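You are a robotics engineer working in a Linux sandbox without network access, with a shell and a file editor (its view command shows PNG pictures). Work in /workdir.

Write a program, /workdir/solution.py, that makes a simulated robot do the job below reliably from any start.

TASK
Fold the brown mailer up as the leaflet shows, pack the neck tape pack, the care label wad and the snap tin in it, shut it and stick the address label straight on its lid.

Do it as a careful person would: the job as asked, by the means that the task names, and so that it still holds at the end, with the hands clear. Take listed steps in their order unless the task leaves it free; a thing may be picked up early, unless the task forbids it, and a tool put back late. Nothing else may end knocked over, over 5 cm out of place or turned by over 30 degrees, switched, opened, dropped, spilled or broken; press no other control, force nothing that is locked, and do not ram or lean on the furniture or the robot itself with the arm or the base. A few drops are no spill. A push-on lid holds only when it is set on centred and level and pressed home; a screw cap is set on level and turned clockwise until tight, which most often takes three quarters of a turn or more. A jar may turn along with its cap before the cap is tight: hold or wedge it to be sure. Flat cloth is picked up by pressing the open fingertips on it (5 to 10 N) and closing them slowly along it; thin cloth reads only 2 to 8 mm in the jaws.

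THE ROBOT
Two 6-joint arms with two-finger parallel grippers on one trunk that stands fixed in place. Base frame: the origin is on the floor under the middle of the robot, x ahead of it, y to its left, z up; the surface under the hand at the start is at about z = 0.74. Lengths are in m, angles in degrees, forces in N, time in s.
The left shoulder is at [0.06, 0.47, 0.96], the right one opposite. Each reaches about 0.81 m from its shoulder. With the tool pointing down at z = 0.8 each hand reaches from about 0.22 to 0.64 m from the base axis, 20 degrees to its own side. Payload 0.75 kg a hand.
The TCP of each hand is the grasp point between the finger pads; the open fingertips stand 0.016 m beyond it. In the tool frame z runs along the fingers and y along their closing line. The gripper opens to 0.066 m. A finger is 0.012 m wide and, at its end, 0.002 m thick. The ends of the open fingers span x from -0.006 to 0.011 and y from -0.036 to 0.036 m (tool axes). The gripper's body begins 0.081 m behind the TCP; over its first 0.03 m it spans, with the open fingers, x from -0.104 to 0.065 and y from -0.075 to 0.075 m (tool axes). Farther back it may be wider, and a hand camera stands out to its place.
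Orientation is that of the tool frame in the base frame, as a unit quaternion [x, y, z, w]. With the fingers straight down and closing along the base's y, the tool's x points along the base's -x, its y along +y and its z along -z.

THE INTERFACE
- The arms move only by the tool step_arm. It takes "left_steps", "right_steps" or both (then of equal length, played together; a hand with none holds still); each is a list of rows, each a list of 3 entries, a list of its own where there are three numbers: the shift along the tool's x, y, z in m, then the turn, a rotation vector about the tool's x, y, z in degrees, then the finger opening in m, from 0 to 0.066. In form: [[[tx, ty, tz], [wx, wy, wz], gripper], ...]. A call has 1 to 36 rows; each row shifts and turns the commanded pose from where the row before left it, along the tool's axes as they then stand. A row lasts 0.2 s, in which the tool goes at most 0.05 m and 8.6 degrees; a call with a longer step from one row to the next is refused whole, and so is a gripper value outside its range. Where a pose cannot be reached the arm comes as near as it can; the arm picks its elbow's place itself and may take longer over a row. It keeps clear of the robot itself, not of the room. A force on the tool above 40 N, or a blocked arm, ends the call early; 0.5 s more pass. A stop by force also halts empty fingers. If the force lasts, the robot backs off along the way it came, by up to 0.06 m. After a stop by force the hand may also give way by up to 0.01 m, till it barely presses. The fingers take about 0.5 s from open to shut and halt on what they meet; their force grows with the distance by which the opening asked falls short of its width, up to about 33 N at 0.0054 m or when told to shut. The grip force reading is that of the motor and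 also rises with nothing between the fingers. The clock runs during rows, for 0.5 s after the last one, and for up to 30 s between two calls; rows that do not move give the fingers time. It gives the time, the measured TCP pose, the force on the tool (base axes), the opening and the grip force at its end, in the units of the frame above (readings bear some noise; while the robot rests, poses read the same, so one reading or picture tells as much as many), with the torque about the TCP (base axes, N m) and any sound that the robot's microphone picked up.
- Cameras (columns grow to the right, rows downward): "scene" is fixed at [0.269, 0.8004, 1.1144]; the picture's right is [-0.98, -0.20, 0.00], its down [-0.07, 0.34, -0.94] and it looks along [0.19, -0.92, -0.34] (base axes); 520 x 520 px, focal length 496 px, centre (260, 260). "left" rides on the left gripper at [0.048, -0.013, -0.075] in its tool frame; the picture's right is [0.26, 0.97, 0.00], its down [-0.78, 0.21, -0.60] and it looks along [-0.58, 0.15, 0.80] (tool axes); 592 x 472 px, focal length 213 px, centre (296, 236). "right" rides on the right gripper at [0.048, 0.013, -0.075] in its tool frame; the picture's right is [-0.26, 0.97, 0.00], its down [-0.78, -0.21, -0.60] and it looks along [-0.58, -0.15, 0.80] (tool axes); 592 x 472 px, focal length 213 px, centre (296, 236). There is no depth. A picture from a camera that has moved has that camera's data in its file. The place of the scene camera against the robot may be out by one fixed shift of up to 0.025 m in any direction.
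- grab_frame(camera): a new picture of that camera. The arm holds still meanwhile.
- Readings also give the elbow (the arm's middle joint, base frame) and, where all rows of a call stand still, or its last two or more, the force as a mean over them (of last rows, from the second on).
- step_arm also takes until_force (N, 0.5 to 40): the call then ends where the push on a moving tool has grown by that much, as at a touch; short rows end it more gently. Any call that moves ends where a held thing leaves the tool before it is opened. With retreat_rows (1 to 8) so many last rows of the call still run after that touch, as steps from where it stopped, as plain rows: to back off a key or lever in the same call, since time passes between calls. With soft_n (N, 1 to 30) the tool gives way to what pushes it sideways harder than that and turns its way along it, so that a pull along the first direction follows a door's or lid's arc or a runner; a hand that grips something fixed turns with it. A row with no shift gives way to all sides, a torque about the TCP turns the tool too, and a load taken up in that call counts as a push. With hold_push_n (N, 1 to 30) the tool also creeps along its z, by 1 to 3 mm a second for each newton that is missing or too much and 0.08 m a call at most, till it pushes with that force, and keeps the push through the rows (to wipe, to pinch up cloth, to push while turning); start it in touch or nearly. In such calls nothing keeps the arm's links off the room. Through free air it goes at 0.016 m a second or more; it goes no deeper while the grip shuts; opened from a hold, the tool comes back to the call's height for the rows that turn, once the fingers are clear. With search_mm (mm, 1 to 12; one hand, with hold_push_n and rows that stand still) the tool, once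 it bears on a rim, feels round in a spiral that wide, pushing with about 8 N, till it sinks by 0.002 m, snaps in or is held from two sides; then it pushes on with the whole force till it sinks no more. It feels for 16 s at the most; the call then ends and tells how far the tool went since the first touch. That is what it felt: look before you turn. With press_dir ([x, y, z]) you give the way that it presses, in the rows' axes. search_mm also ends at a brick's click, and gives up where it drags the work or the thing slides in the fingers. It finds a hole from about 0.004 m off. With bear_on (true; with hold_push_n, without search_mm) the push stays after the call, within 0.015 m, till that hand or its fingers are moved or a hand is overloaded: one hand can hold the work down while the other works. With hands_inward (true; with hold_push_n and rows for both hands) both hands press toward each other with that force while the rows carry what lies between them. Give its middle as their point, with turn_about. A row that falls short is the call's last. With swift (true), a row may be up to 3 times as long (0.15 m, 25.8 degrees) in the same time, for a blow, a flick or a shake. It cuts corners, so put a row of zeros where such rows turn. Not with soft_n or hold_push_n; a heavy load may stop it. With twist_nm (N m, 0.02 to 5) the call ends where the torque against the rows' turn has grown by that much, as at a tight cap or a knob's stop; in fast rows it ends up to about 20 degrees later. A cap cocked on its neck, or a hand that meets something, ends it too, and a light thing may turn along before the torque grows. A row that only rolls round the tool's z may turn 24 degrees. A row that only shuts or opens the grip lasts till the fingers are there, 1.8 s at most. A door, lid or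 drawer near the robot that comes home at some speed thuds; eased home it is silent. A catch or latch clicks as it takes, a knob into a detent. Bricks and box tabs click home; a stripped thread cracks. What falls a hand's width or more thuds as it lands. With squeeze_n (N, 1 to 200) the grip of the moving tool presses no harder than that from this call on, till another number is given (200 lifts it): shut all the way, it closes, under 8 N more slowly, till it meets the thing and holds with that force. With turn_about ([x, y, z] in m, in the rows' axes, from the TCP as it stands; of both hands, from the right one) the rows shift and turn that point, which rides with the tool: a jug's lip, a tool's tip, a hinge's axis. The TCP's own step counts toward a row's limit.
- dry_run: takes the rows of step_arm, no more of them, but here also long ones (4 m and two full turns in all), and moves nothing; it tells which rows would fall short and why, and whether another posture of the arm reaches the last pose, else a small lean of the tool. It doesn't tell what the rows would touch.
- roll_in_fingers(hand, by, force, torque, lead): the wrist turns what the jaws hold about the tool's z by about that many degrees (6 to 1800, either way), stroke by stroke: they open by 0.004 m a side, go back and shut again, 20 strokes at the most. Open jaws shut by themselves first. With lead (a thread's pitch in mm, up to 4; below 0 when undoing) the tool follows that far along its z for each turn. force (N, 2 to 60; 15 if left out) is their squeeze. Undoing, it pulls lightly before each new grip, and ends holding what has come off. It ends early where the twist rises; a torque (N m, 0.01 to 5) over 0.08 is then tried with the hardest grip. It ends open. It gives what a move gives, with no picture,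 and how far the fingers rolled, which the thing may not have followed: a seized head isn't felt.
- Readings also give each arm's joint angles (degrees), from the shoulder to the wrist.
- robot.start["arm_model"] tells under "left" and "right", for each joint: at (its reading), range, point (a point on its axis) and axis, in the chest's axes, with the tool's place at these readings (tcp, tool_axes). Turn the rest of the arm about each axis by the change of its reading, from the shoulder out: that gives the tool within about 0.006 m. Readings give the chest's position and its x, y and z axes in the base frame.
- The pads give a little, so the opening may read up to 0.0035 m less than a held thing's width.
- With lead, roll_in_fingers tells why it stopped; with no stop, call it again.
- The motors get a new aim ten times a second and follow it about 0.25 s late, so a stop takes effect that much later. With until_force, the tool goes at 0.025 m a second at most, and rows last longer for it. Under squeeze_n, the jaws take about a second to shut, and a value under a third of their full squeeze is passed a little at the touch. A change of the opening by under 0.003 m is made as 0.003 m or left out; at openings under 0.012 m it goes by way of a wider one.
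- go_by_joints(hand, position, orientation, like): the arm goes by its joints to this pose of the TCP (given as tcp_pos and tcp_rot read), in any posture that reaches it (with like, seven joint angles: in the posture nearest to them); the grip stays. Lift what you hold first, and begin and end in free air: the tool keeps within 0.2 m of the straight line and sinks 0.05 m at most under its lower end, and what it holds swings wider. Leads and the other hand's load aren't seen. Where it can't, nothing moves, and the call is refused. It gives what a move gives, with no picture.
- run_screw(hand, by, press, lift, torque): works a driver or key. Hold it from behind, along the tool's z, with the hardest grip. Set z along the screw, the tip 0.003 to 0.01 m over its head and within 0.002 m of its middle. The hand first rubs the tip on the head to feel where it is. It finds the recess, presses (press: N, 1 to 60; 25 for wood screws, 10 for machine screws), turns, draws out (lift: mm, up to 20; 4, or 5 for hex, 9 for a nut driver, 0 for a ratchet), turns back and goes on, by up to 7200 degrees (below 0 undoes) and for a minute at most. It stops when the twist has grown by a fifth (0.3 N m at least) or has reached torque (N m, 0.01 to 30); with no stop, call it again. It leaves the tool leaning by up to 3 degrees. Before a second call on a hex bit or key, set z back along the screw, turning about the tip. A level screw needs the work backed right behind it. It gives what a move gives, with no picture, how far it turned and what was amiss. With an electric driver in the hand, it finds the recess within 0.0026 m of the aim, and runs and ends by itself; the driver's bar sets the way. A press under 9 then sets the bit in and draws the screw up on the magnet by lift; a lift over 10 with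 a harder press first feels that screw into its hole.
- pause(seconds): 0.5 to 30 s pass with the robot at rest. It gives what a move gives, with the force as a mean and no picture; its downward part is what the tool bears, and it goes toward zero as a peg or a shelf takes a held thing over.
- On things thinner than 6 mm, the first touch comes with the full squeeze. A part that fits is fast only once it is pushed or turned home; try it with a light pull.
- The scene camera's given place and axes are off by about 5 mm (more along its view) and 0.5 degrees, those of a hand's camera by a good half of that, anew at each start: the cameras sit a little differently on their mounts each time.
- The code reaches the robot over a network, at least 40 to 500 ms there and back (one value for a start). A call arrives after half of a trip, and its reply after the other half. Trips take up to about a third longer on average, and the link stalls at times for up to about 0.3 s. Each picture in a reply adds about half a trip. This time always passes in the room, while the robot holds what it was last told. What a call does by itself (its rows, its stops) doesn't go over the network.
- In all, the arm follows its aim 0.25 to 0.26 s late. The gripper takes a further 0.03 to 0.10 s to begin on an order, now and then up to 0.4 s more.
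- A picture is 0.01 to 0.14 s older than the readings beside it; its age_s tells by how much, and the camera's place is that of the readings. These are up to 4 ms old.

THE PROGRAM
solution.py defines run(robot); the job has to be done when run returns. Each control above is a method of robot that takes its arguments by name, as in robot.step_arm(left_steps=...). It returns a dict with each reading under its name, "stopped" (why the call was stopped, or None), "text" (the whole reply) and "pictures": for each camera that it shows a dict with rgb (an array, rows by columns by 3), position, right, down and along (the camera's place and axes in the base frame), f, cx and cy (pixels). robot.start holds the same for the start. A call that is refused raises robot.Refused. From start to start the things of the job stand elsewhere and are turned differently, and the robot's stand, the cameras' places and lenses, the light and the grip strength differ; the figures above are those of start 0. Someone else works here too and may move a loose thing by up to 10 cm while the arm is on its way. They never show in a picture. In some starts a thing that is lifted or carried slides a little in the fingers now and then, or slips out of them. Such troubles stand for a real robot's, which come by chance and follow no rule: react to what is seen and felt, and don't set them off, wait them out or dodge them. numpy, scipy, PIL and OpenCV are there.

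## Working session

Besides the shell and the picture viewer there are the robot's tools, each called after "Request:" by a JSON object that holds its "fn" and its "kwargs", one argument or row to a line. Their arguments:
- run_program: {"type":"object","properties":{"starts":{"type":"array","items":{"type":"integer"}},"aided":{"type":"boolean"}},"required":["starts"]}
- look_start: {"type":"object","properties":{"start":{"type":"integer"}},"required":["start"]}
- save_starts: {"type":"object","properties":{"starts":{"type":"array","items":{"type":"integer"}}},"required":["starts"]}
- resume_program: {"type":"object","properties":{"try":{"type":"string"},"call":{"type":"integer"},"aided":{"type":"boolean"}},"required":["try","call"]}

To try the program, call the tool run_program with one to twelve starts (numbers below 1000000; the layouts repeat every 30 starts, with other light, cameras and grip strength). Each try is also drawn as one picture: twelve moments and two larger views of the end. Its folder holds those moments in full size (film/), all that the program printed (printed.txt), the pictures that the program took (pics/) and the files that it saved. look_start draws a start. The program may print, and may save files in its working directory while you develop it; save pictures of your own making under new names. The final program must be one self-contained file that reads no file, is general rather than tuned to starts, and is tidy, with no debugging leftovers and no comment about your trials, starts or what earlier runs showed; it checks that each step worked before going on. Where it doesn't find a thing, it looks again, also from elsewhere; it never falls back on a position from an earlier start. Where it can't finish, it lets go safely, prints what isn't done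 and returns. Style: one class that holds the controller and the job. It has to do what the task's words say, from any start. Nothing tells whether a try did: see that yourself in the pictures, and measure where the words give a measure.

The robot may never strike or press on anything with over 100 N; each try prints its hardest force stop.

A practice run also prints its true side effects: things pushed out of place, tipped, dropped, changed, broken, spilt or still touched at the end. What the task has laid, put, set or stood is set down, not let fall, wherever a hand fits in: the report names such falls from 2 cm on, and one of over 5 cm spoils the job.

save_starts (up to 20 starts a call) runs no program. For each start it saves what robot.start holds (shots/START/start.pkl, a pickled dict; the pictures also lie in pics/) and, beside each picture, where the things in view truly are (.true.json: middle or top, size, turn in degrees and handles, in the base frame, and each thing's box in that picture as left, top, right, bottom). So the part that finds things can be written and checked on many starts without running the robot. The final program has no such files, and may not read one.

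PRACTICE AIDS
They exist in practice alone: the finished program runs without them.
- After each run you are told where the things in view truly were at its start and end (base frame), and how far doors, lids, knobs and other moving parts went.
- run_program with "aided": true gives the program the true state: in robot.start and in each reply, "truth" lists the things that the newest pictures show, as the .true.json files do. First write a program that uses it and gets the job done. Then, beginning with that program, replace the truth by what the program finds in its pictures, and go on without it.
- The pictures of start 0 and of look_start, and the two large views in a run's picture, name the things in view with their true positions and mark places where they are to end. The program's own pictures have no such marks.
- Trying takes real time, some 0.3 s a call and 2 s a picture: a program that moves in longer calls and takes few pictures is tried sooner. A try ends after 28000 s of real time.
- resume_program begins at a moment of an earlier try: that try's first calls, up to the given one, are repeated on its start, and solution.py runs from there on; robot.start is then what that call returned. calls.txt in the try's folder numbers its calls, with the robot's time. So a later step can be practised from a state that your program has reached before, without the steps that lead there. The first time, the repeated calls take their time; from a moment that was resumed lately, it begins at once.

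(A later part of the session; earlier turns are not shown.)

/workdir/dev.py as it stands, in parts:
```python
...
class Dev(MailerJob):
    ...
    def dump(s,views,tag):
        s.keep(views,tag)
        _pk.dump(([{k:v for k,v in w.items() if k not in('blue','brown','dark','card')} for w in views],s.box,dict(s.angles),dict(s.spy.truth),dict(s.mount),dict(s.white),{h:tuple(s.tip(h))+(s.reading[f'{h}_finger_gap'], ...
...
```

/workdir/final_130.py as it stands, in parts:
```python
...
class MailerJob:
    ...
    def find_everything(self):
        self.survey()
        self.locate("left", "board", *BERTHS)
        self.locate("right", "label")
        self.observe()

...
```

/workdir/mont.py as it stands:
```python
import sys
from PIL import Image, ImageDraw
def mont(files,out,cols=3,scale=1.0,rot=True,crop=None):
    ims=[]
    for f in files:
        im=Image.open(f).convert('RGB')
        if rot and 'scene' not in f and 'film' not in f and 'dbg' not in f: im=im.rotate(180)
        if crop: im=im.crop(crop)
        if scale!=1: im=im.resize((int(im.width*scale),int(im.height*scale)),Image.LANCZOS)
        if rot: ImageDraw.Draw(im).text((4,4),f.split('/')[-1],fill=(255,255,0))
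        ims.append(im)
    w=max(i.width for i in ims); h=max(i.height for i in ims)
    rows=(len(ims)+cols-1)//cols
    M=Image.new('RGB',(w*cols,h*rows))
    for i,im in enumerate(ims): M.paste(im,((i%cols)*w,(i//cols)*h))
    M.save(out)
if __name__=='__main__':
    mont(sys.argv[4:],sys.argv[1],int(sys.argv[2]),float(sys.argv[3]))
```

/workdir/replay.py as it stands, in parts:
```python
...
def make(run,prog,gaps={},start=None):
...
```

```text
truly, at the end (base frame, m): address label middle [0.39, 0.094, 0.804], turned -80.0 degrees; brown mailer left wall top middle [0.37, 0.186, 0.805], turned to 88.5 degrees (shut 90.0, open 0.0); brown mailer right wall top middle [0.405, 0.009, 0.804], turned to 93.9 degrees (shut 90.0, open 0.0); label feeder middle [0.42, -0.19, 0.777], turned -68.0 degrees; brown mailer left outer wall middle [0.37, 0.189, 0.773], turned to 89.6 degrees (shut 90.0, open 0.0); brown mailer right outer wall middle [0.406, 0.006, 0.773], turned to 89.6 degrees (shut 90.0, open 0.0); brown mailer left inner wall middle [0.371, 0.182, 0.774], turned to 90.8 degrees (shut 90.0, open 0.0); brown mailer left lid wing middle [0.373, 0.176, 0.779], turned to 96.0 degrees (shut 90.0, open 0.0); brown mailer right lid wing middle [0.404, 0.02, 0.779], turned to 96.4 degrees (shut 90.0, open 0.0); brown mailer right inner wall middle [0.405, 0.013, 0.773], turned to 85.4 degrees (shut 90.0, open 0.0); trim board middle [0.367, 0.435, 0.744], turned 14.0 degrees; brown mailer lid middle [0.388, 0.098, 0.802], turned to 91.4 degrees (shut 90.0, open 0.0); brown mailer front wall middle [0.332, 0.087, 0.773], turned to 89.4 degrees (shut 90.0, open 0.0); brown mailer tuck flap middle [0.335, 0.087, 0.772], turned to 88.2 degrees (shut 90.0, open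 0.0); brown mailer back wall middle [0.443, 0.109, 0.773], turned to 91.0 degrees (shut 90.0, open 0.0); pressing cloth middle [0.47, -0.409, 0.762], its own corners [[0.421, -0.491, 0.75], [0.524, -0.483, 0.748], [0.528, -0.334, 0.767], [0.391, -0.345, 0.796]], 35% lying open
truly, parts that move: brown mailer right front ear turns from 90 (shut) to 0 (open) degrees: -0 at the start, -69.1 to 139.1 on the way, 89.5 at the end; brown mailer front wall turns from 90 (shut) to 0 (open) degrees: 0 at the start, 0 to 160.2 on the way, 89.4 at the end; brown mailer right outer wall turns from 90 (shut) to 0 (open) degrees: -0 at the start, -2.1 to 90.4 on the way, 89.6 at the end; brown mailer right wall top turns from 90 (shut) to 0 (open) degrees: 0 at the start, -0.8 to 98.1 on the way, 93.9 at the end; brown mailer right inner wall turns from 90 (shut) to 0 (open) degrees: 0 at the start, -0.6 to 110.9 on the way, 85.4 at the end; brown mailer right back ear turns from 90 (shut) to 0 (open) degrees: 0 at the start, -45.2 to 144.5 on the way, 89.5 at the end; brown mailer left front ear turns from 90 (shut) to 0 (open) degrees: -0 at the start, -34.2 to 145.4 on the way, 89.5 at the end; brown mailer back wall turns from 90 (shut) to 0 (open) degrees: -0 at the start, -0 to 163 on the way, 91 at the end
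The mailer is folded, packed, shut and labelled.

start 178: the program ran to its end; ended at 1441 s after 692 calls; force stops 0; side effects: none; picture: runs/130_start178/film.png
truly, at the start (base frame, m): brown mailer middle [0.362, -0.047, 0.741], turned -127.0 degrees; neck tape pack middle [0.362, 0.19, 0.756], turned 159.0 degrees; brown mailer inside top [0.365, -0.049, 0.743], turned -127.0 degrees; care label wad middle [0.405, 0.321, 0.757], turned 166.0 degrees; snap tin middle [0.381, 0.259, 0.757], turned 162.0 degrees; address label middle [0.413, -0.361, 0.816], turned -115.0 degrees; brown mailer right outer wall middle [0.286, -0.147, 0.741], turned to -0.0 degrees (shut 90.0, open 0.0); brown mailer back wall middle [0.432, -0.1, 0.741], turned to -0.0 degrees (shut 90.0, open 0.0); brown mailer right back ear middle [0.362, -0.191, 0.741], turned to 0.0 degrees (shut 90.0, open 0.0); brown mailer right wall top middle [0.265, -0.174, 0.741], turned to 0.0 degrees (shut 90.0, open 0.0); brown mailer front wall middle [0.292, 0.006, 0.741], turned to 0.0 degrees (shut 90.0, open 0.0); brown mailer right front ear middle [0.224, -0.086, 0.741], turned to -0.0 degrees (shut 90.0, open 0.0); trim board middle [0.384, 0.255, 0.744], turned 162.0 degrees; brown mailer right inner wall middle [0.245, -0.202, 0.741], turned to 0.0 degrees (shut 90.0, open 0.0); brown mailer left front ear middle [0.362, 0.097, 0.741], turned to -0.0 degrees (shut 90.0, open 0.0); brown mailer right lid wing middle [0.438, -0.237, 0.741], turned to 0.0 degrees (shut 90.0, open 0.0)
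truly, at the end (base frame, m): address label middle [0.305, -0.007, 0.804], turned -87.0 degrees; brown mailer left wall top middle [0.298, 0.08, 0.805], turned to 89.3 degrees (shut 90.0, open 0.0); brown mailer right wall top middle [0.314, -0.099, 0.805], turned to 90.3 degrees (shut 90.0, open 0.0); brown mailer left outer wall middle [0.298, 0.084, 0.773], turned to 89.6 degrees (shut 90.0, open 0.0); brown mailer right outer wall middle [0.315, -0.103, 0.773], turned to 89.6 degrees (shut 90.0, open 0.0); brown mailer left inner wall middle [0.298, 0.077, 0.774], turned to 90.1 degrees (shut 90.0, open 0.0); brown mailer left lid wing middle [0.3, 0.07, 0.779], turned to 95.4 degrees (shut 90.0, open 0.0); brown mailer right lid wing middle [0.314, -0.089, 0.779], turned to 95.4 degrees (shut 90.0, open 0.0); brown mailer right inner wall middle [0.314, -0.096, 0.773], turned to 89.1 degrees (shut 90.0, open 0.0); trim board middle [0.384, 0.255, 0.744], turned 162.0 degrees; brown mailer lid middle [0.307, -0.009, 0.802], turned to 91.4 degrees (shut 90.0, open 0.0); brown mailer front wall middle [0.25, -0.015, 0.773], turned to 89.4 degrees (shut 90.0, open 0.0); brown mailer tuck flap middle [0.253, -0.014, 0.772], turned to 88.2 degrees (shut 90.0, open 0.0); brown mailer back wall middle [0.362, -0.004, 0.773], turned to 91.0 degrees (shut 90.0, open 0.0); label feeder middle [0.468, -0.386, 0.777], turned -116.0 degrees
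truly, parts that move: brown mailer right outer wall turns from 90 (shut) to 0 (open) degrees: -0 at the start, -0.4 to 90.3 on the way, 89.6 at the end; brown mailer back wall turns from 90 (shut) to 0 (open) degrees: -0 at the start, -0 to 162.6 on the way, 91 at the end; brown mailer right back ear turns from 90 (shut) to 0 (open) degrees: 0 at the start, -41 to 146.4 on the way, 89.5 at the end; brown mailer right wall top turns from 90 (shut) to 0 (open) degrees: 0 at the start, -1.1 to 98.2 on the way, 90.3 at the end; brown mailer front wall turns from 90 (shut) to 0 (open) degrees: 0 at the start, 0 to 153.3 on the way, 89.4 at the end; brown mailer right front ear turns from 90 (shut) to 0 (open) degrees: -0 at the start, -47.5 to 143.3 on the way, 89.5 at the end; brown mailer right inner wall turns from 90 (shut) to 0 (open) degrees: 0 at the start, -0.1 to 108.2 on the way, 89.1 at the end; brown mailer left front ear turns from 90 (shut) to 0 (open) degrees: -0 at the start, -21.8 to 141.2 on the way, 89.5 at the end
The mailer is folded, packed, shut and labelled.
```

```bash
cd /workdir; cmp solution.py final_130.py && echo same; ls runs | tail -14; ls runs/130_start154 runs/130_start154/pics; cat runs/130_start154/printed.txt
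```

```text
same
128_start137
129_start148
130_start150
130_start151
130_start152
130_start154
130_start155
130_start158
130_start160
130_start161
130_start163
130_start164
130_start167
130_start178
runs/130_start154:
calls.txt
film
film.png
pics
printed.txt
solution.py

runs/130_start154/pics:
000_left.json
000_left.png
000_right.json
000_right.png
000_scene.json
000_scene.png
001_left.json
001_left.png
002_right.json
002_right.png
006_left.json
006_left.png
007_right.json
007_right.png
011_left.json
011_left.png
014_left.json
014_left.png
016_left.json
016_left.png
019_left.json
019_left.png
021_left.json
021_left.png
024_left.json
024_left.png
026_left.json
026_left.png
032_right.json
032_right.png
034_right.json
034_right.png
036_right.json
036_right.png
039_right.json
039_right.png
041_right.json
041_right.png
044_right.json
044_right.png
046_right.json
046_right.png
052_left.json
052_left.png
054_left.json
054_left.png
057_left.json
057_left.png
059_left.json
059_left.png
062_left.json
062_left.png
Stopped: not found: care label wad. Not done: finding the things, the front and back walls, the left back ear, the left front ear, the right back ear, the right front ear, the left wall, the right wall, the lid's left flaps, the lid's right flaps, packing, shutting the lid, the label.
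```

View /workdir/runs/130_start150/film.png

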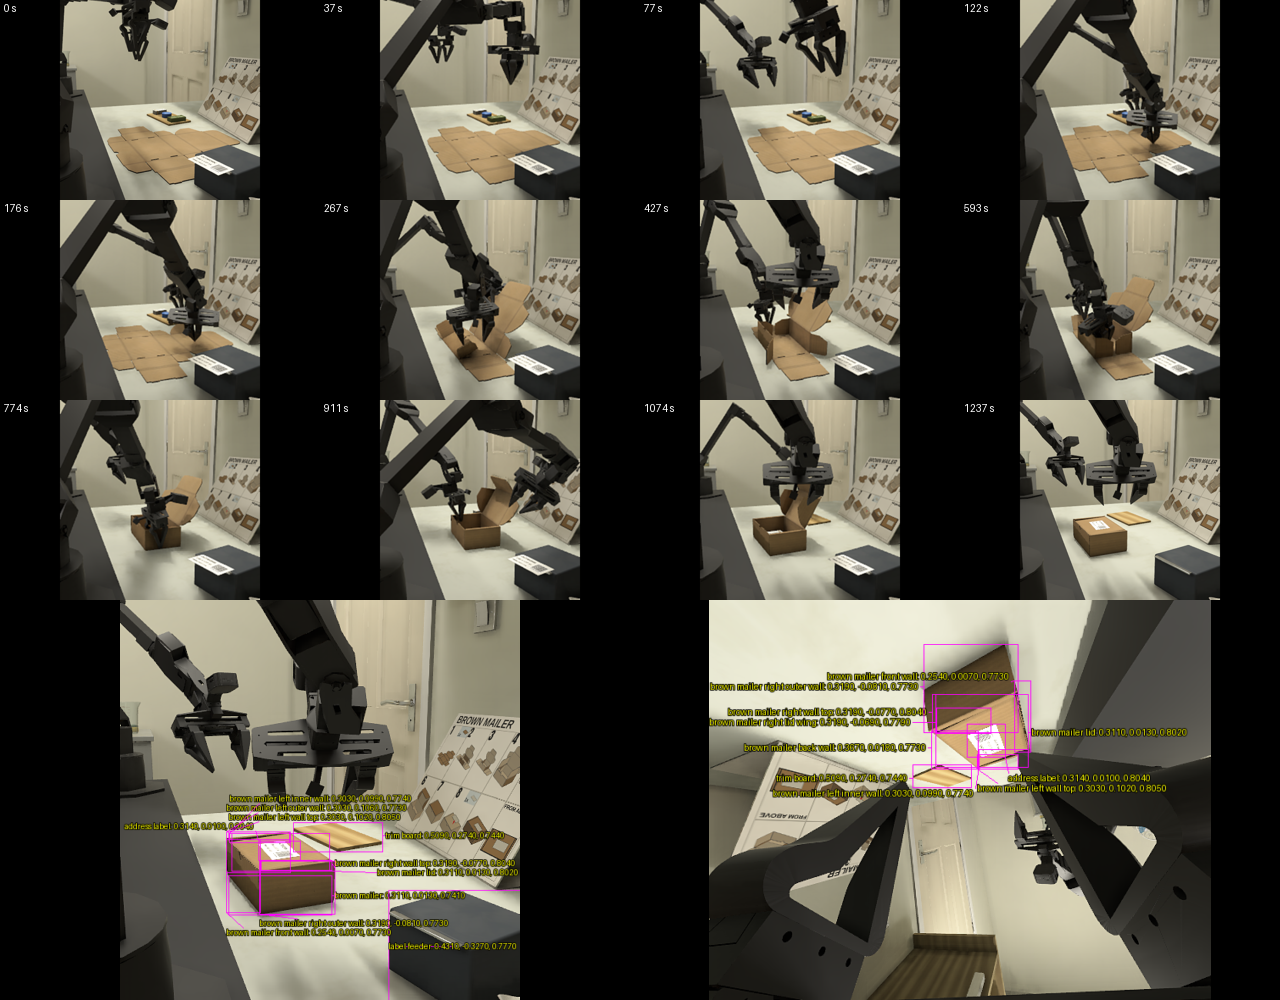

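```bash
cd /workdir; cat src/c_things.py; cat replay.py
```

```text
    # ---------------------------------------------------------------- finding the loose things

    @staticmethod
    def table_colour(view):
        """The colour of the bare table, which fills the near part of a picture from above."""
        pixels = view["rgb"][:150][view["card"][:150] < -0.9]
        return np.median(pixels[pixels.sum(1) >= np.median(pixels.sum(1))], 0)

    def hidden(self, view, height):
        """Which pixels the camera's own fingers cover, or card that stands higher than this."""
        rows, columns = view["dark"].shape
        rays = self.rays(view, np.stack(np.meshgrid(np.arange(2, columns, 4), np.arange(2, rows, 4)), -1))
        depth = self.depth_of_card(self.folded(self.angles, self.box), view["pose"][0], rays.reshape(-1, 3))[0]
        covered = view["pose"][0][2] + np.minimum(depth.reshape(rays.shape[:2]), 9) * np.minimum(rays[..., 2], -0.1) > height
        mask = cv2.resize(covered.astype(np.uint8), (columns, rows), interpolation=cv2.INTER_NEAREST)
        for side in (-1, 1):
            finger = (FINGER + (0, view["gap"] / 2, TIP)) * (1, side, 1)
            pixels, depth = self.project(view, finger, self.mount[view["camera"]])
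            cv2.fillConvexPoly(mask, cv2.convexHull(np.round(pixels[depth > 0.004]).astype(np.int32)), 1)
        return cv2.dilate(mask, np.ones((15, 15), np.uint8))

    def tint(self, view, colour):
        """How much of a colour each pixel has, with the print on things closed over."""
        rgb = cv2.GaussianBlur(view["rgb"].astype(np.float32), (0, 0), 0.7) / self.white[view["camera"]].astype(np.float32)
        red, green, blue = np.moveaxis(rgb / (rgb.sum(-1, keepdims=True) + 0.3), -1, 0)
        layer = {"blue": np.clip((blue - red) / 0.25, 0, 1),
                 "olive": np.clip(np.minimum((green - blue - 0.02) / 0.05, (green - red + 0.025) / 0.035), 0, 1),
                 "any": np.clip(abs(red - blue) / 0.08, 0, 1) * (self.silhouette(view, self.folded(self.angles, self.box)) == 0),
                 "white": rgb.min(-1)}[colour]
        return cv2.morphologyEx(layer, cv2.MORPH_CLOSE, np.ones((5, 5), np.uint8))

    def ground(self, name, place):
        """How high over the table a thing stands at this place."""
        in_box = np.all(abs(self.to_box(np.r_[place[:2], 0])[:2]) < (0.056, 0.09))
        if name == "label":
            return LID_TOP if in_box else FEEDER[2] / 1000
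        if in_box:
            return CARD
        board, size = self.places.get("board"), np.array(THINGS["board"].size) / 1000
        on_board = name != "board" and board is not None and np.all(abs((place - board) @ rz(board[2]))[:2] < size[:2] / 2)
        return size[2] * on_board

    @staticmethod
    def solid(name, place, ground=0.0, sides=False):
        """Points that span a thing's top, or its top and sides."""
        length, width, height = THINGS[name].size
        round_it = np.arange(0, 360, 20)
        rim = np.c_[cos(round_it), sin(round_it)] if length == width else np.array([(1, 1), (1, -1), (-1, -1), (-1, 1)])
        rim = (rim * (length, width) / 2000) @ rz(place[2])[:2, :2].T + place[:2]
        return np.vstack([np.c_[rim, np.full(len(rim), TABLE + ground + level / 1000)] for level in (height, 0)[:1 + sides]])

    def contrast(self, view, layer, hidden, points, reach):
        """How much a layer falls off across the outline of these points, all round; nan where it is out of sight."""
        pixels, depth = self.project(view, points)
        hull = cv2.convexHull(np.clip(pixels, -2000, 2000).astype(np.float32))[:, 0]
        hull = np.vstack([hull, hull[:1]])
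        run = np.r_[0, np.cumsum(np.linalg.norm(np.diff(hull, axis=0), axis=1))]
        ends = np.stack([np.interp(np.linspace(0, run[-1], 81), run, hull[:, i]) for i in (0, 1)], -1)
        middles, outward = (ends[1:] + ends[:-1]) / 2, unit(np.diff(ends, axis=0))[:, ::-1] * (reach, -reach)
        inside, outside = (self.sample(layer, middles + way * outward) for way in (-1, 1))
        seen = self.in_sight(view, middles, depth.min()) & (self.sample(hidden, middles, 0) == 0)
        return np.where(seen, (inside - outside) / np.maximum(inside, 0.6), np.nan)

    def candidates(self, views, layers, name, middle, radius):
        """The few places within a radius where, seen from above, a thing's shape stands out best."""
        cell, (length, width, height) = 0.003, THINGS[name].size
        half = int(np.hypot(length, width) / 2000 / cell) + 5
        count = int(radius / cell) + half
        grid = (middle[:2] - count * cell, (2 * count + 1,) * 2, cell, TABLE + self.ground(name, middle) + height / 1000)
        total, weight = np.zeros((2, *grid[1]), np.float32)
        for view, (layer, hidden) in zip(views, layers):
            top, seen = self.top_view(view, layer, *grid)
            seen &= self.top_view(view, hidden, *grid)[0] == 0
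            total, weight = total + top * seen, weight + seen
        mean, seen, found = total / np.maximum(weight, 1), np.minimum(weight, 1), []
        for yaw in range(0, 180 if length != width else 1, 10):
            shape = np.zeros((2 * half + 1,) * 2, np.float32)
            rim = self.solid(name, np.array([0, 0, yaw]))[:, 1::-1] / cell + half
            cv2.fillConvexPoly(shape, cv2.convexHull(np.round(rim).astype(np.int32)), 1)
            ring = cv2.dilate(shape, np.ones((7, 7), np.uint8)) - shape
            inside, around, shown, shown_around = (cv2.matchTemplate(top, mask / mask.sum(), cv2.TM_CCORR)
                                                   for top in (mean, seen) for mask in (shape, ring))
            score = inside - shown * around / (shown_around + 0.01)
            for _ in range(3):
                _, best, _, (column, row) = cv2.minMaxLoc(score)
                found.append((best, np.r_[grid[0] + cell * (np.array([row, column]) + half), yaw]))
                cv2.circle(score, (column, row), 12, -1, -1)
        kept = []
        for _, place in sorted(found, key=lambda candidate: -candidate[0]):
            if all(np.linalg.norm((place - other)[:2]) > 0.03 for other in kept):
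                kept.append(place)
        return kept[:4]

    def find(self, views, name, middle, radius):
        """Where a thing lies, as x, y and yaw, or None. Its sides may be in shade and show no colour."""
        (_, _, height), colour = THINGS[name]
        above = TABLE + self.ground(name, middle) + height / 1000 + 0.015
        layers = [(self.tint(view, colour), self.hidden(view, above)) for view in views]

        def contrasts(place, ground, sides, reach):
            points = self.solid(name, place, ground, sides)
            return np.concatenate([self.contrast(view, *layer, points, reach) for view, layer in zip(views, layers)])

        fits = []
        for place, sides in product(self.candidates(views, layers, name, np.array(middle, float), radius),
                                    {False, colour != "white"}):
            for reach in (5.0, 2.5, 1.5):
                ground = self.ground(name, place)
                place = self.climb(lambda x: np.nansum(np.tanh(2 * contrasts(x, ground, sides, reach))), place,
                                   np.array([0.001, 0.001, 1.5]) * reach)
            edges = contrasts(place, ground, sides, 2.0)
            fits.append(((edges > (0.1 if colour == "white" else 0.3)).sum() / max(np.isfinite(edges).sum(), 50), place))
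        share, place = max(fits, key=lambda fit: fit[0])
        self.shares = sorted(round(float(fit[0]), 2) for fit in fits)[::-1]  #D
        self.found(views, name, place, share)  #D
        return np.r_[place[:2], wrap(place[2] + 90, 180) - 90] if share > 0.75 else None
"""replays the pictures of a finished-program try through the program's eyes"""
import sys,glob,json,runpy,pickle,numpy as np,cv2
np.set_printoptions(linewidth=220, suppress=True, precision=1)
def pic(p):
    d=json.load(open(p[:-4]+'.json')); d={k:np.array(v) if isinstance(v,list) else v for k,v in d.items()}
    d['rgb']=cv2.imread(p)[...,::-1].copy(); return d
def make(run,prog,gaps={},start=None):
    g=runpy.run_path(prog); g=g['run'].__globals__ if 0 else g
    files=sorted(f for f in glob.glob(f'runs/{run}/pics/*.png') if not f.split('/')[-1].startswith('000'))
    st=pickle.load(open(f'shots/{start}/start.pkl','rb'))
    class R:
        start=st; Refused=KeyError; n=0
        def grab_frame(s,camera):
            f=files[s.n]; s.n+=1; s.last=f.split('/')[-1]
            assert camera in f,(camera,f)
            return {'pictures':{camera:pic(f)}}
        def pause(s,seconds): return j.reading
    class J(g['MailerJob']):
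        def send(s,rows,**k):
            if s.rehearsal is None: s.reading=dict(s.reading,stopped=None)
        def joints(s,h): return s.planned[h] if h in s.planned else super().joints(h)
        def pin_command(s,hand,p,turn,like):
            s.planned[hand]=like; a,b=s.true_pose(hand,like); s.aim[hand]=g['Aim'](a+0.016*b[:,2],b,s.aim[hand].gap); s.command[hand]=(p,turn)
        def pinch(s,hand,what):
            if s.rehearsal is None:
                s.grip(hand,0); ok=gaps.get(what,[1]); ok=ok.pop(0) if len(ok)>1 else ok[0]
                print('  pinch',what,ok,'tip',s.to_box(s.aim[hand].p)*1000, 'room',np.round(s.aim[hand].p,4).tolist())
                s.check(ok,'missed '+what)
            else: s.grip(hand,0)
        def fit_mailer(s,views,names=(),**k):
            a={n:round(float(s.angles[n]),1) for n in names}
            r=super().fit_mailer(views,names,**k)
            print(s.robot.last,'fit',round(r,2),s.box*(1000,1000,1),a,'->',{n:round(float(s.angles[n]),1) for n in names},flush=True)
            return r
        def sight_hanging_blank(s):
            n=s.robot.n; views=[s.look(h) for h in('left','right')]; s.robot.n=n
            pickle.dump((views,s.box,dict(s.angles),{h:tuple(a) for h,a in s.aim.items()}),open(f'dbg/hang_{run}_{s.robot.last[:3]}.pkl','wb'))
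            super().sight_hanging_blank()
    j=J(R()); return g,j
if __name__=='__main__':
    run=sys.argv[1]; g,j=make(run,'final_120.py',eval(sys.argv[2]),run.split('start')[1])
    for name,step in list(j.steps())[:2]: step()
```

```bash
cd /workdir; sed -n 1,200p src/d_job.py; python mont.py /tmp/m154.png 3 0.75 runs/130_start154/pics/000_scene.png runs/130_start154/pics/0{11,14,16,19,21,24,26,52}_left.png
```

```text
    def rest_aim(self, hand):
        return Aim(np.array([0.33, SIDE[hand] * 0.36, 0.98]), facing(-SIDE[hand] * 40), OPEN)

    def sight_blank(self, hand):
        """Pictures of the blank in many postures of the arm."""
        side, views = SIDE[hand], []
        for u, v, w, heading, lean, roll in SIGHTINGS:
            aims = [self.placed(pose((u, v, w), facing(-heading, lean + more, roll)), side) for more in range(0, 41, 8)]
            aim = next((aim for aim in aims if self.comfort(hand, aim) > 3), None)
            if aim:
                self.travel(hand, aim, speed=0.18, wait=1)
                views.append(self.look(hand))
        self.move({hand: self.aim[hand]._replace(p=np.r_[self.aim[hand].p[:2], 0.93])}, speed=0.2)
        self.retire(hand)
        return views

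    def survey(self):
        """Finds the blank, and uses its known shape to learn where the hands and cameras truly are."""
        for x, lean in ((0.33, -8), (0.35, 0), (0.31, -12)):
            self.errors = {h: np.zeros(len(ARM_SPREAD)) for h in HANDS}
            views = [self.look(h) for h in HANDS]
            for hand in sorted(HANDS, key=lambda h: -SIDE[h] * self.aim[h].p[1]):
                self.jump(hand, np.array([x, SIDE[hand] * 0.2, 1.0]), facing(-SIDE[hand] * 25, lean))
            self.move({h: self.aim[h]._replace(gap=0.0) for h in HANDS}, wait=2)
            if not self.find_blank(views + [self.look(h) for h in HANDS]):
                continue
            self.move({h: self.rest_aim(h) for h in HANDS}, speed=0.2)
            views = self.sight_blank("left") + self.sight_blank("right")
            for roughly in (True, False):
                sightings = [view for view in views if self.sight_on_blank(view, roughly)]
                misfits = self.calibrate(sightings) if sightings else None
            self.say("calibrated", len(sightings), misfits, self.box * (1000, 1000, 1))  #D
            if min(sum(view["camera"] == h for view in sightings) for h in HANDS) >= 5 and misfits.max() < 5:
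                return
        raise Setback("the flat mailer was not found")

    def seek(self, hand, *names):
        """Finds these things, looking from as many places as it takes. Returns those that it does not find."""
        missing = list(names)
        for x, y, heading in LOOKOUTS:
            aim = Aim(np.array([x, SIDE[hand] * y, 1.0]), facing(SIDE[hand] * heading, 26), OPEN)
            self.travel(hand, aim)
            view = self.look(hand)
            self.white.setdefault(hand, self.table_colour(view))
            for name in list(missing):
                place = self.find([view], name, aim.p + 0.25 * aim.turn[:, 2] - 0.04 * rz(SIDE[hand] * heading)[:, 0], 0.22)
                if place is not None:
                    self.places[name] = place
                    missing.remove(name)
            if not missing:
                break
        self.map_room()
        return missing

    def locate(self, hand, *names):
        missing = self.seek(hand, *names)
        self.check(not missing, f"not found: {', '.join(missing)}")

    def spot(self, hand, name):
        """Looks whether a thing is still about where it was. Returns how far it has gone, or inf."""
        place = self.find([self.look(hand)], name, self.places[name], 0.11)
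        if place is None:
            return np.inf
        before, self.places[name] = self.places[name], place
        turned = 0 if name == "snap tin" else wrap(place[2] - before[2], 180)
        return np.linalg.norm(np.r_[(place - before)[:2], turned / 2000])
```

Request:
{"fn": "save_starts", "kwargs": {
  "starts": [154]
}}

```text
shots/154: start.pkl, pics/000_scene.true.json, pics/000_right.true.json, pics/000_left.true.json
```

View /tmp/m154.png

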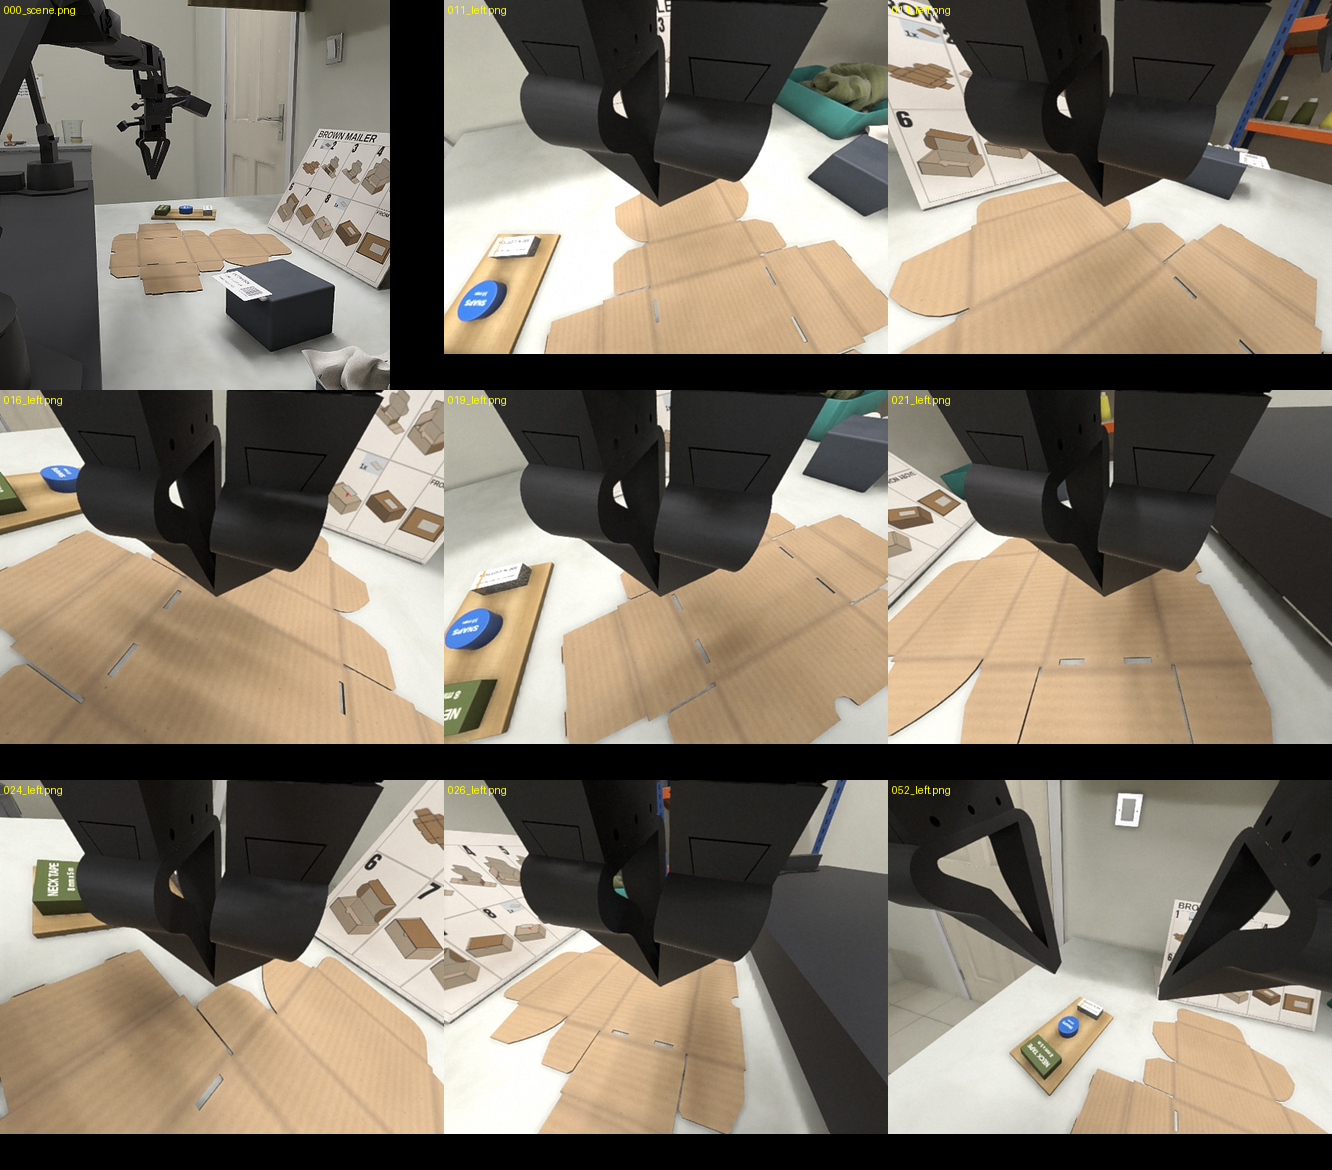

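```bash
cd /workdir; cat src/i_job.py; grep -n "LOOKOUTS\|^THINGS" -A3 src/a_head.py; python mont.py /tmp/m154b.png 3 1.0 runs/130_start154/pics/0{52,54,57,59,62}_left.png; cat shots/154/pics/000_scene.true.json | head -c 2500
```

```text
    # ---------------------------------------------------------------- the job

    def let_go(self):
        """Sets down what is carried, opens the fingers and draws the hands clear."""
        for hand in HANDS[::-1]:
            with suppress(Setback, self.robot.Refused):
                if hand in self.way_back:
                    self.move({hand: self.way_back.pop(hand)}, speed=0.06, free=False)
                self.move({hand: pushing(self.aim[hand], 0, 0, 0)}, free=False)
                self.grip(hand, min(66, 1000 * self.reading[f"{hand}_finger_gap"] + 20), squeeze_n=200)
                if self.aim[hand].p[2] < TABLE + 0.16:
                    self.move({hand: drawn_back(self.aim[hand], 0.08)}, speed=0.08)
        self.angles.update(floor=0, roll=0, lift=0)

    def make_room(self, stage):
        """Moves the mailer to where a stage can be done."""
        for _ in range(4):
            goal = self.best_place(stage)
            if goal is self.box:
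                break
            self.shift(goal)
        self.say("STAGE", str(stage)[22:], self.box * (1000, 1000, 1), min(self.margins.items(), key=lambda m: m[1]))  #D

    def perform(self, *call):
        self.make_room(methodcaller(*call))
        methodcaller(*call)(self)

    def persist(self, step, ranges):
        """Does a step. After a setback it lets go, looks how far these folds have got, and goes on from there."""
        for _ in range(3):
            try:
                return step()
            except Setback:
                self.say("SETBACK", __import__("sys").exc_info()[1])  #D
                self.let_go()
                self.observe(ranges)
        step()

    def find_everything(self):
        self.survey()
        self.locate("left", "board", *BERTHS)
        self.locate("right", "label")
        self.observe()

    def roll_right_wall(self):
        self.perform("begin_right_wall")
        self.slide(HANDS, [self.best_place(methodcaller("finish_right_wall"))])
        self.finish_right_wall()

    def shut(self):
        self.stand_by("left")
        self.pin_wall("right")
        if 25 < self.angles["lid"] <= 68:
            self.reopen_lid("left")
        down = self.shut_lid("left")
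        self.let_up("left")
        self.let_up("right")
        flaps = ("tuck", "left wing", "right wing")
        self.angles.update(dict.fromkeys(("lid", *flaps), 90))
        self.observe({"lid": (20, 90), **dict.fromkeys(flaps, (10, 90))})
        self.check(down and self.angles["lid"] > 75, "the lid did not stay shut")
        self.check(all(self.angles[flap] > 50 for flap in flaps), "a flap of the lid sticks out")
        self.angles.update(dict.fromkeys(("lid", *flaps), 90))
        self.glance(HANDS)

    def label(self):
        self.lay_label(self.fetch_label())
        self.press_label()
        self.observe()
        if self.rehearsal is None:
            place = self.find([self.look(h) for h in HANDS], "label", self.box, 0.06)
            self.check(place is not None, "the label is not on the lid")
            self.check(abs(wrap(place[2] - self.box[2] - 90, 180)) < 10, "the label is not straight")

    def finish(self, *stages):
        """Does the first of these stages, at a place that also suits the others: things slide about in a box that is moved."""
        if self.angles["lid"] < 0:
            self.make_room(lambda double: [stage(double) for stage in stages])
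        stages[0](self)

    def steps(self):
        """The job in order: what each step is, and what does it."""
        def persistently(step, ranges):
            return partial(self.persist, step, ranges)

        def stage(*call):
            return partial(self.perform, *call)

        def side(hand):
            return {f"{hand} outer": (0, 90), f"{hand} top": (0, 90), f"{hand} inner": (0, 110)}

        yield "finding the things", self.find_everything
        yield "the front and back walls", persistently(
            stage("raise_walls"), {"back": (0, 110), "lid": (-60, 10), "front": (0, 110), "left wing": (0, 45)})
        for hand, wall in product(HANDS, ("back", "front")):
            yield f"the {hand} {wall} ear", persistently(
                stage("fold_ear", hand, wall), {**WALLS, f"{hand} {wall} ear": (-60, 110)})
        yield "the left wall", persistently(stage("roll_left_wall"), side("left"))
        yield "the right wall", persistently(self.roll_right_wall, side("right"))
        for hand in HANDS:
            yield f"the lid's {hand} flaps", persistently(
                stage("fold_lid_flaps", hand), {"lid": (-50, 0), "tuck": (0, 90), f"{hand} wing": (0, 120)})
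        last = [methodcaller(name) for name in ("pack", "shut", "label")]
        yield "packing", persistently(partial(self.finish, *last), {})
        yield "shutting the lid", persistently(partial(self.finish, *last[1:]), {"lid": (-40, 90), "tuck": (0, 100)})
        yield "the label", self.label

    def work(self):
        steps = list(self.steps())
        for index, (_, step) in enumerate(steps):
            try:
                step()
            except Exception as trouble:
                self.let_go()
                print(f"Stopped: {trouble}. Not done: {', '.join(name for name, _ in steps[index:])}.")
                return
        print("The mailer is folded, packed, shut and labelled.")
56:THINGS = {"neck tape pack": Thing((70, 36, 17), "olive"), "care label wad": Thing((58, 28, 18), "white"),
57-          "snap tin": Thing((43, 43, 18), "blue"), "board": Thing((110, 190, 8), "any"),
58-          "label": Thing((89, 44, 0), "white")}
59-FEEDER = (120, 118, 76)
--
205:LOOKOUTS = ((0.33, 0.33, 0), (0.34, 0.2, 25), (0.3, 0.44, -20), (0.33, 0.14, -10), (0.3, 0.42, 25))
206-WALLS = {"front": (70, 110), "back": (60, 110), "lid": (-60, 0)}
207-LID_PINCH = pose((170, 66, 1.5), pointing((-sin(33), -cos(33), 0), np.array([1.0, 0, 0])))
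208-FRONT_PINCH = pose((-100, 40, 1.5), pointing((cos(12), -sin(12), 0), np.array([0, 1.0, 0])))
{"time_s": 0.0, "things": [{"name": "brown mailer", "centre": [0.327, 0.123, 0.741], "size": [0.186, 0.113, 0.003], "yaw": -95.0, "tilt": 0, "foot_top_z": [0.74, 0.743], "box": [184, 315, 259, 355]}, {"name": "neck tape pack", "centre": [0.38, 0.443, 0.756], "size": [0.07, 0.036, 0.017], "yaw": 68.0, "tilt": 0, "foot_top_z": [0.748, 0.765], "box": [206, 273, 228, 288]}, {"name": "brown mailer inside", "top": [0.331, 0.122, 0.743], "size": [0.142, 0.086], "yaw": -95.0}, {"name": "care label wad", "centre": [0.51, 0.399, 0.757], "size": [0.058, 0.028, 0.018], "yaw": 75.0, "tilt": 0, "foot_top_z": [0.748, 0.766], "box": [270, 274, 283, 288]}, {"name": "snap tin", "centre": [0.448, 0.424, 0.757], "size": [0.043, 0.043, 0.018], "yaw": 71.0, "tilt": 0, "foot_top_z": [0.748, 0.766], "box": [238, 274, 257, 286]}, {"name": "address label", "centre": [0.371, -0.257, 0.816], "size": [0.089, 0.044, 0.0], "yaw": -78.0, "tilt": 0, "foot_top_z": [0.815, 0.816], "box": [282, 361, 363, 402]}, {"name": "brown mailer right outer wall", "centre": [0.316, -0.002, 0.741], "moves": "turns", "axis": [-1.0, 0.09, 0.0], "pivot": [0.318, 0.03, 0.741], "now": -0.0, "shut_open": [90.0, 0.0], "box": [186, 350, 267, 373]}, {"name": "brown mailer right wall top", "centre": [0.313, -0.037, 0.741], "moves": "turns", "axis": [-1.0, 0.09, 0.0], "pivot": [0.313, -0.033, 0.741], "now": 0.0, "shut_open": [90.0, 0.0], "box": [190, 366, 265, 373]}, {"name": "brown mailer right front ear", "centre": [0.23, 0.016, 0.741], "handles": [[0.232, -0.004, 0.741]], "moves": "turns", "axis": [-1.0, 0.09, 0.0], "pivot": [0.23, 0.041, 0.741], "now": -0.0, "shut_open": [90.0, 0.0], "box": [147, 355, 185, 372]}, {"name": "brown mailer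 right inner wall", "centre": [0.31, -0.071, 0.741], "handles": [[0.308, -0.094, 0.741]], "moves": "turns", "axis": [-1.0, 0.09, 0.0], "pivot": [0.312, -0.04, 0.741], "now": 0.0, "shut_open": [90.0, 0.0], "box": [190, 368, 270, 394]}, {"name": "brown mailer right back ear", "centre": [0.403, 0.0, 0.741], "handles": [[0.397, -0.019, 0.741]], "moves": "turns", "axis": [-1.0, 0.09, 0.0], "pivot": [0.407, 0.025, 0.741], "now": 0.0, "shut_open": [90.0, 0.0], "box": [261, 347, 299, 364]}, {"name": "brown mailer front wall", "centre": [0.239, 0.13, 0.741], "moves": "turns", "axis": [0.09, 1.0, 0.0], "pivot": [0.27, 0.127, 0.741], "now": 0.0, "shut_open": [90.0, 0.0], "box": [145, 319, 187, 359]}, {"name": "trim board", "centre": [0.444, 0.421, 0.744], "size": [0.11, 0.19, 0.008], "yaw": 
```

```bash
cd /workdir; cat > r154.py <<'EOF'
import replay, pickle, numpy as np, cv2
g,j=replay.make('130_start154','final_130.py',{}, '154')
J=type(j); calls=[]
of=J.find
def find(s,views,name,middle,radius):
    pickle.dump((views,name,middle,radius,dict(s.places),dict(s.white),s.box,dict(s.angles),s.mount),open(f'dbg/f154_{len(calls)}.pkl','wb'))
    r=of(s,views,name,middle,radius); calls.append(name); print(len(calls)-1,s.robot.last,name,np.array(middle)*1000,None if r is None else r*(1000,1000,1),flush=True); return r
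J.find=find
try: j.find_everything()
except Exception as e: print('ex',repr(e))
pickle.dump(j.__dict__.get('errors'),open('dbg/err154.pkl','wb'))
EOF
time python r154.py; cat src/g_pack.py; ls runs/*/find*.pkl | wc -l
```

```text
0 052_left.png board [399.6 330.  775.3] [ 449.3  417.9 -109.1]
1 052_left.png neck tape pack [399.6 330.  775.3] [ 384.5  439.  -112.8]
2 052_left.png care label wad [399.6 330.  775.3] None
3 052_left.png snap tin [399.6 330.  775.3] [452.6 419.7  -3.2]
4 054_left.png care label wad [403.1 229.4 775.3] None
5 057_left.png care label wad [365.4 416.2 775.3] None
6 059_left.png care label wad [398.5 127.9 775.3] None
7 062_left.png care label wad [363.1 449.4 775.3] None
ex Setback('not found: care label wad')

    # ---------------------------------------------------------------- packing

    @staticmethod
    def item_grip(lean, gap=0.0):
        """The fingers astride an item, in the item's frame: the origin under its middle, x along it."""
        return pose((2, 0, 6.5), facing(0, lean), gap)

    def item_aim(self, name):
        """The lean and aim at which the left hand takes an item most easily, across its width."""
        place, (length, width, _) = self.places[name], THINGS[name].size
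        foot = (*place[:2], TABLE + self.ground(name, place))
        headings = np.arange(0, 360, 30) if length == width else place[2] + np.array([0, 180])
        grips = [(lean, moved(self.item_grip(lean, min(66, width + 22)), rz(heading), foot))
                 for lean in (17, 6, 28) for heading in headings]
        return max(grips, key=lambda grip: min(self.comfort("left", grip[1], drawn_back(grip[1], 0.07)), 30)
                   - 1.2 * abs(grip[0] - 17))

    def holds(self, name):
        return self.rehearsal is not None or 1000 * self.reading["left_finger_gap"] > THINGS[name].size[1] / 2

    def pick(self, name):
        """Takes an item, following it if it is moved meanwhile. Returns the lean of the grip, or None."""
        lean, aim = self.item_aim(name)
        if self.rehearsal is not None:
            self.elsewhere += [aim, drawn_back(aim, 0.07)]
            return lean
        self.travel("left", drawn_back(aim, 0.07)._replace(gap=OPEN))
        for height, most in ((0.03, 0.02), (0.0, 0.006)):
            self.settle("left", within=0.002)
            gone = self.spot("left", name)
            if gone > most:
                self.move({"left": shifted(self.aim["left"], UP * 0.04)})
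                if gone == np.inf:
                    self.locate("left", name)
                return None
            place, heading = self.places[name], np.degrees(np.arctan2(*aim.turn[1::-1, 2]))
            heading += 0 if name == "snap tin" else wrap(place[2] - heading, 180)
            aim = moved(self.item_grip(lean, 1000 * aim.gap), rz(heading), (*place[:2], TABLE + self.ground(name, place)))
            self.move({"left": drawn_back(aim, height)}, speed=0.05)
        self.grip("left", 0, wait=6, squeeze_n=14)
        gap = 1000 * self.reading["left_finger_gap"]  #D
        self.say("held", name, lean, gap)  #D
        if not self.holds(name):
            self.grip("left", 66, squeeze_n=200)
        self.way_back["left"] = [shifted(self.aim["left"], UP * 0.09), self.aim["left"]]
        self.move({"left": shifted(self.aim["left"], UP * 0.07)}, speed=0.06)
        return lean if self.aim["left"].gap == 0 and self.holds(name) else None

    def stow(self, name, lean):
        """Sets the item down in the box, tilted so that the hand clears lid and side wall. Returns False if it slips out."""
        (berth, tilt), (length, width, _) = BERTHS[name], THINGS[name].size
        turn, corner = rx(tilt) @ ry(min(0, lean - 17)), np.array([-length, -np.sign(tilt) * width, 0]) / 2000
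        ahead = np.interp(lean, (17, 28), (0.005, 0.012))
        down = moved(self.item_grip(lean), turn, corner - turn @ corner + (ahead, berth / 1000, CARD))
        over = shifted(down, down.turn[:, 2] * 0.085 / down.turn[2, 2] * (0.4, 1, 1))
        self.reach("left", pose((-20, 160, 100), facing(-10, 20)), speed=0.15)
        for aim, speed in ((over, 0.1), (drawn_back(down, 0.03), 0.05), (drawn_back(down, 0.012), 0.04)):
            if not self.holds(name):
                return False
            self.play("left", aim, speed=speed)
        self.settle("left")
        self.play("left", pushing(down, 0, 0, -2), speed=0.02, free=False, wait=1)
        self.snap("down", "left", "right")  #D
        self.grip("left", width + 8, squeeze_n=200)
        self.play("left", drawn_back(down, 0.02)._replace(gap=None), speed=0.03)
        self.play("left", over._replace(gap=None), speed=0.08)
        return True

    def packed(self, name):
        """Looks where the box is now, and whether the item lies in it."""
        if self.rehearsal is not None:
            return True
        self.reach("left", pose((-25, 25, 130), facing(0, 22), 66))
        self.glance(HANDS)
        place = self.find([self.look("left")], name, self.box, 0.09)
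        if place is not None: self.say("in box", name, 1000 * self.to_box(np.r_[place[:2], 0])[:2], round(wrap(place[2] - self.box[2], 180)))  #D
        return place is not None and self.ground(name, place) == CARD

    def pack_item(self, name):
        for _ in range(7):
            lean = self.pick(name)
            stowed = lean is not None and self.stow(name, lean)
            self.way_back.clear()
            if lean is None:
                continue
            if self.packed(name):
                return
            if self.seek("left", name):
                return self.check(stowed, f"the {name} was dropped and not found again")
        raise Setback(f"the {name} could not be put in the box")

    def pack(self):
        self.stand_by("right")
        for name in [name for name in BERTHS if name in self.places]:
            self.pack_item(name)
            self.places = {other: place for other, place in self.places.items() if other != name}
        self.observe()
695
real	0m6.167s
user	0m6.062s
sys	0m0.237s
```

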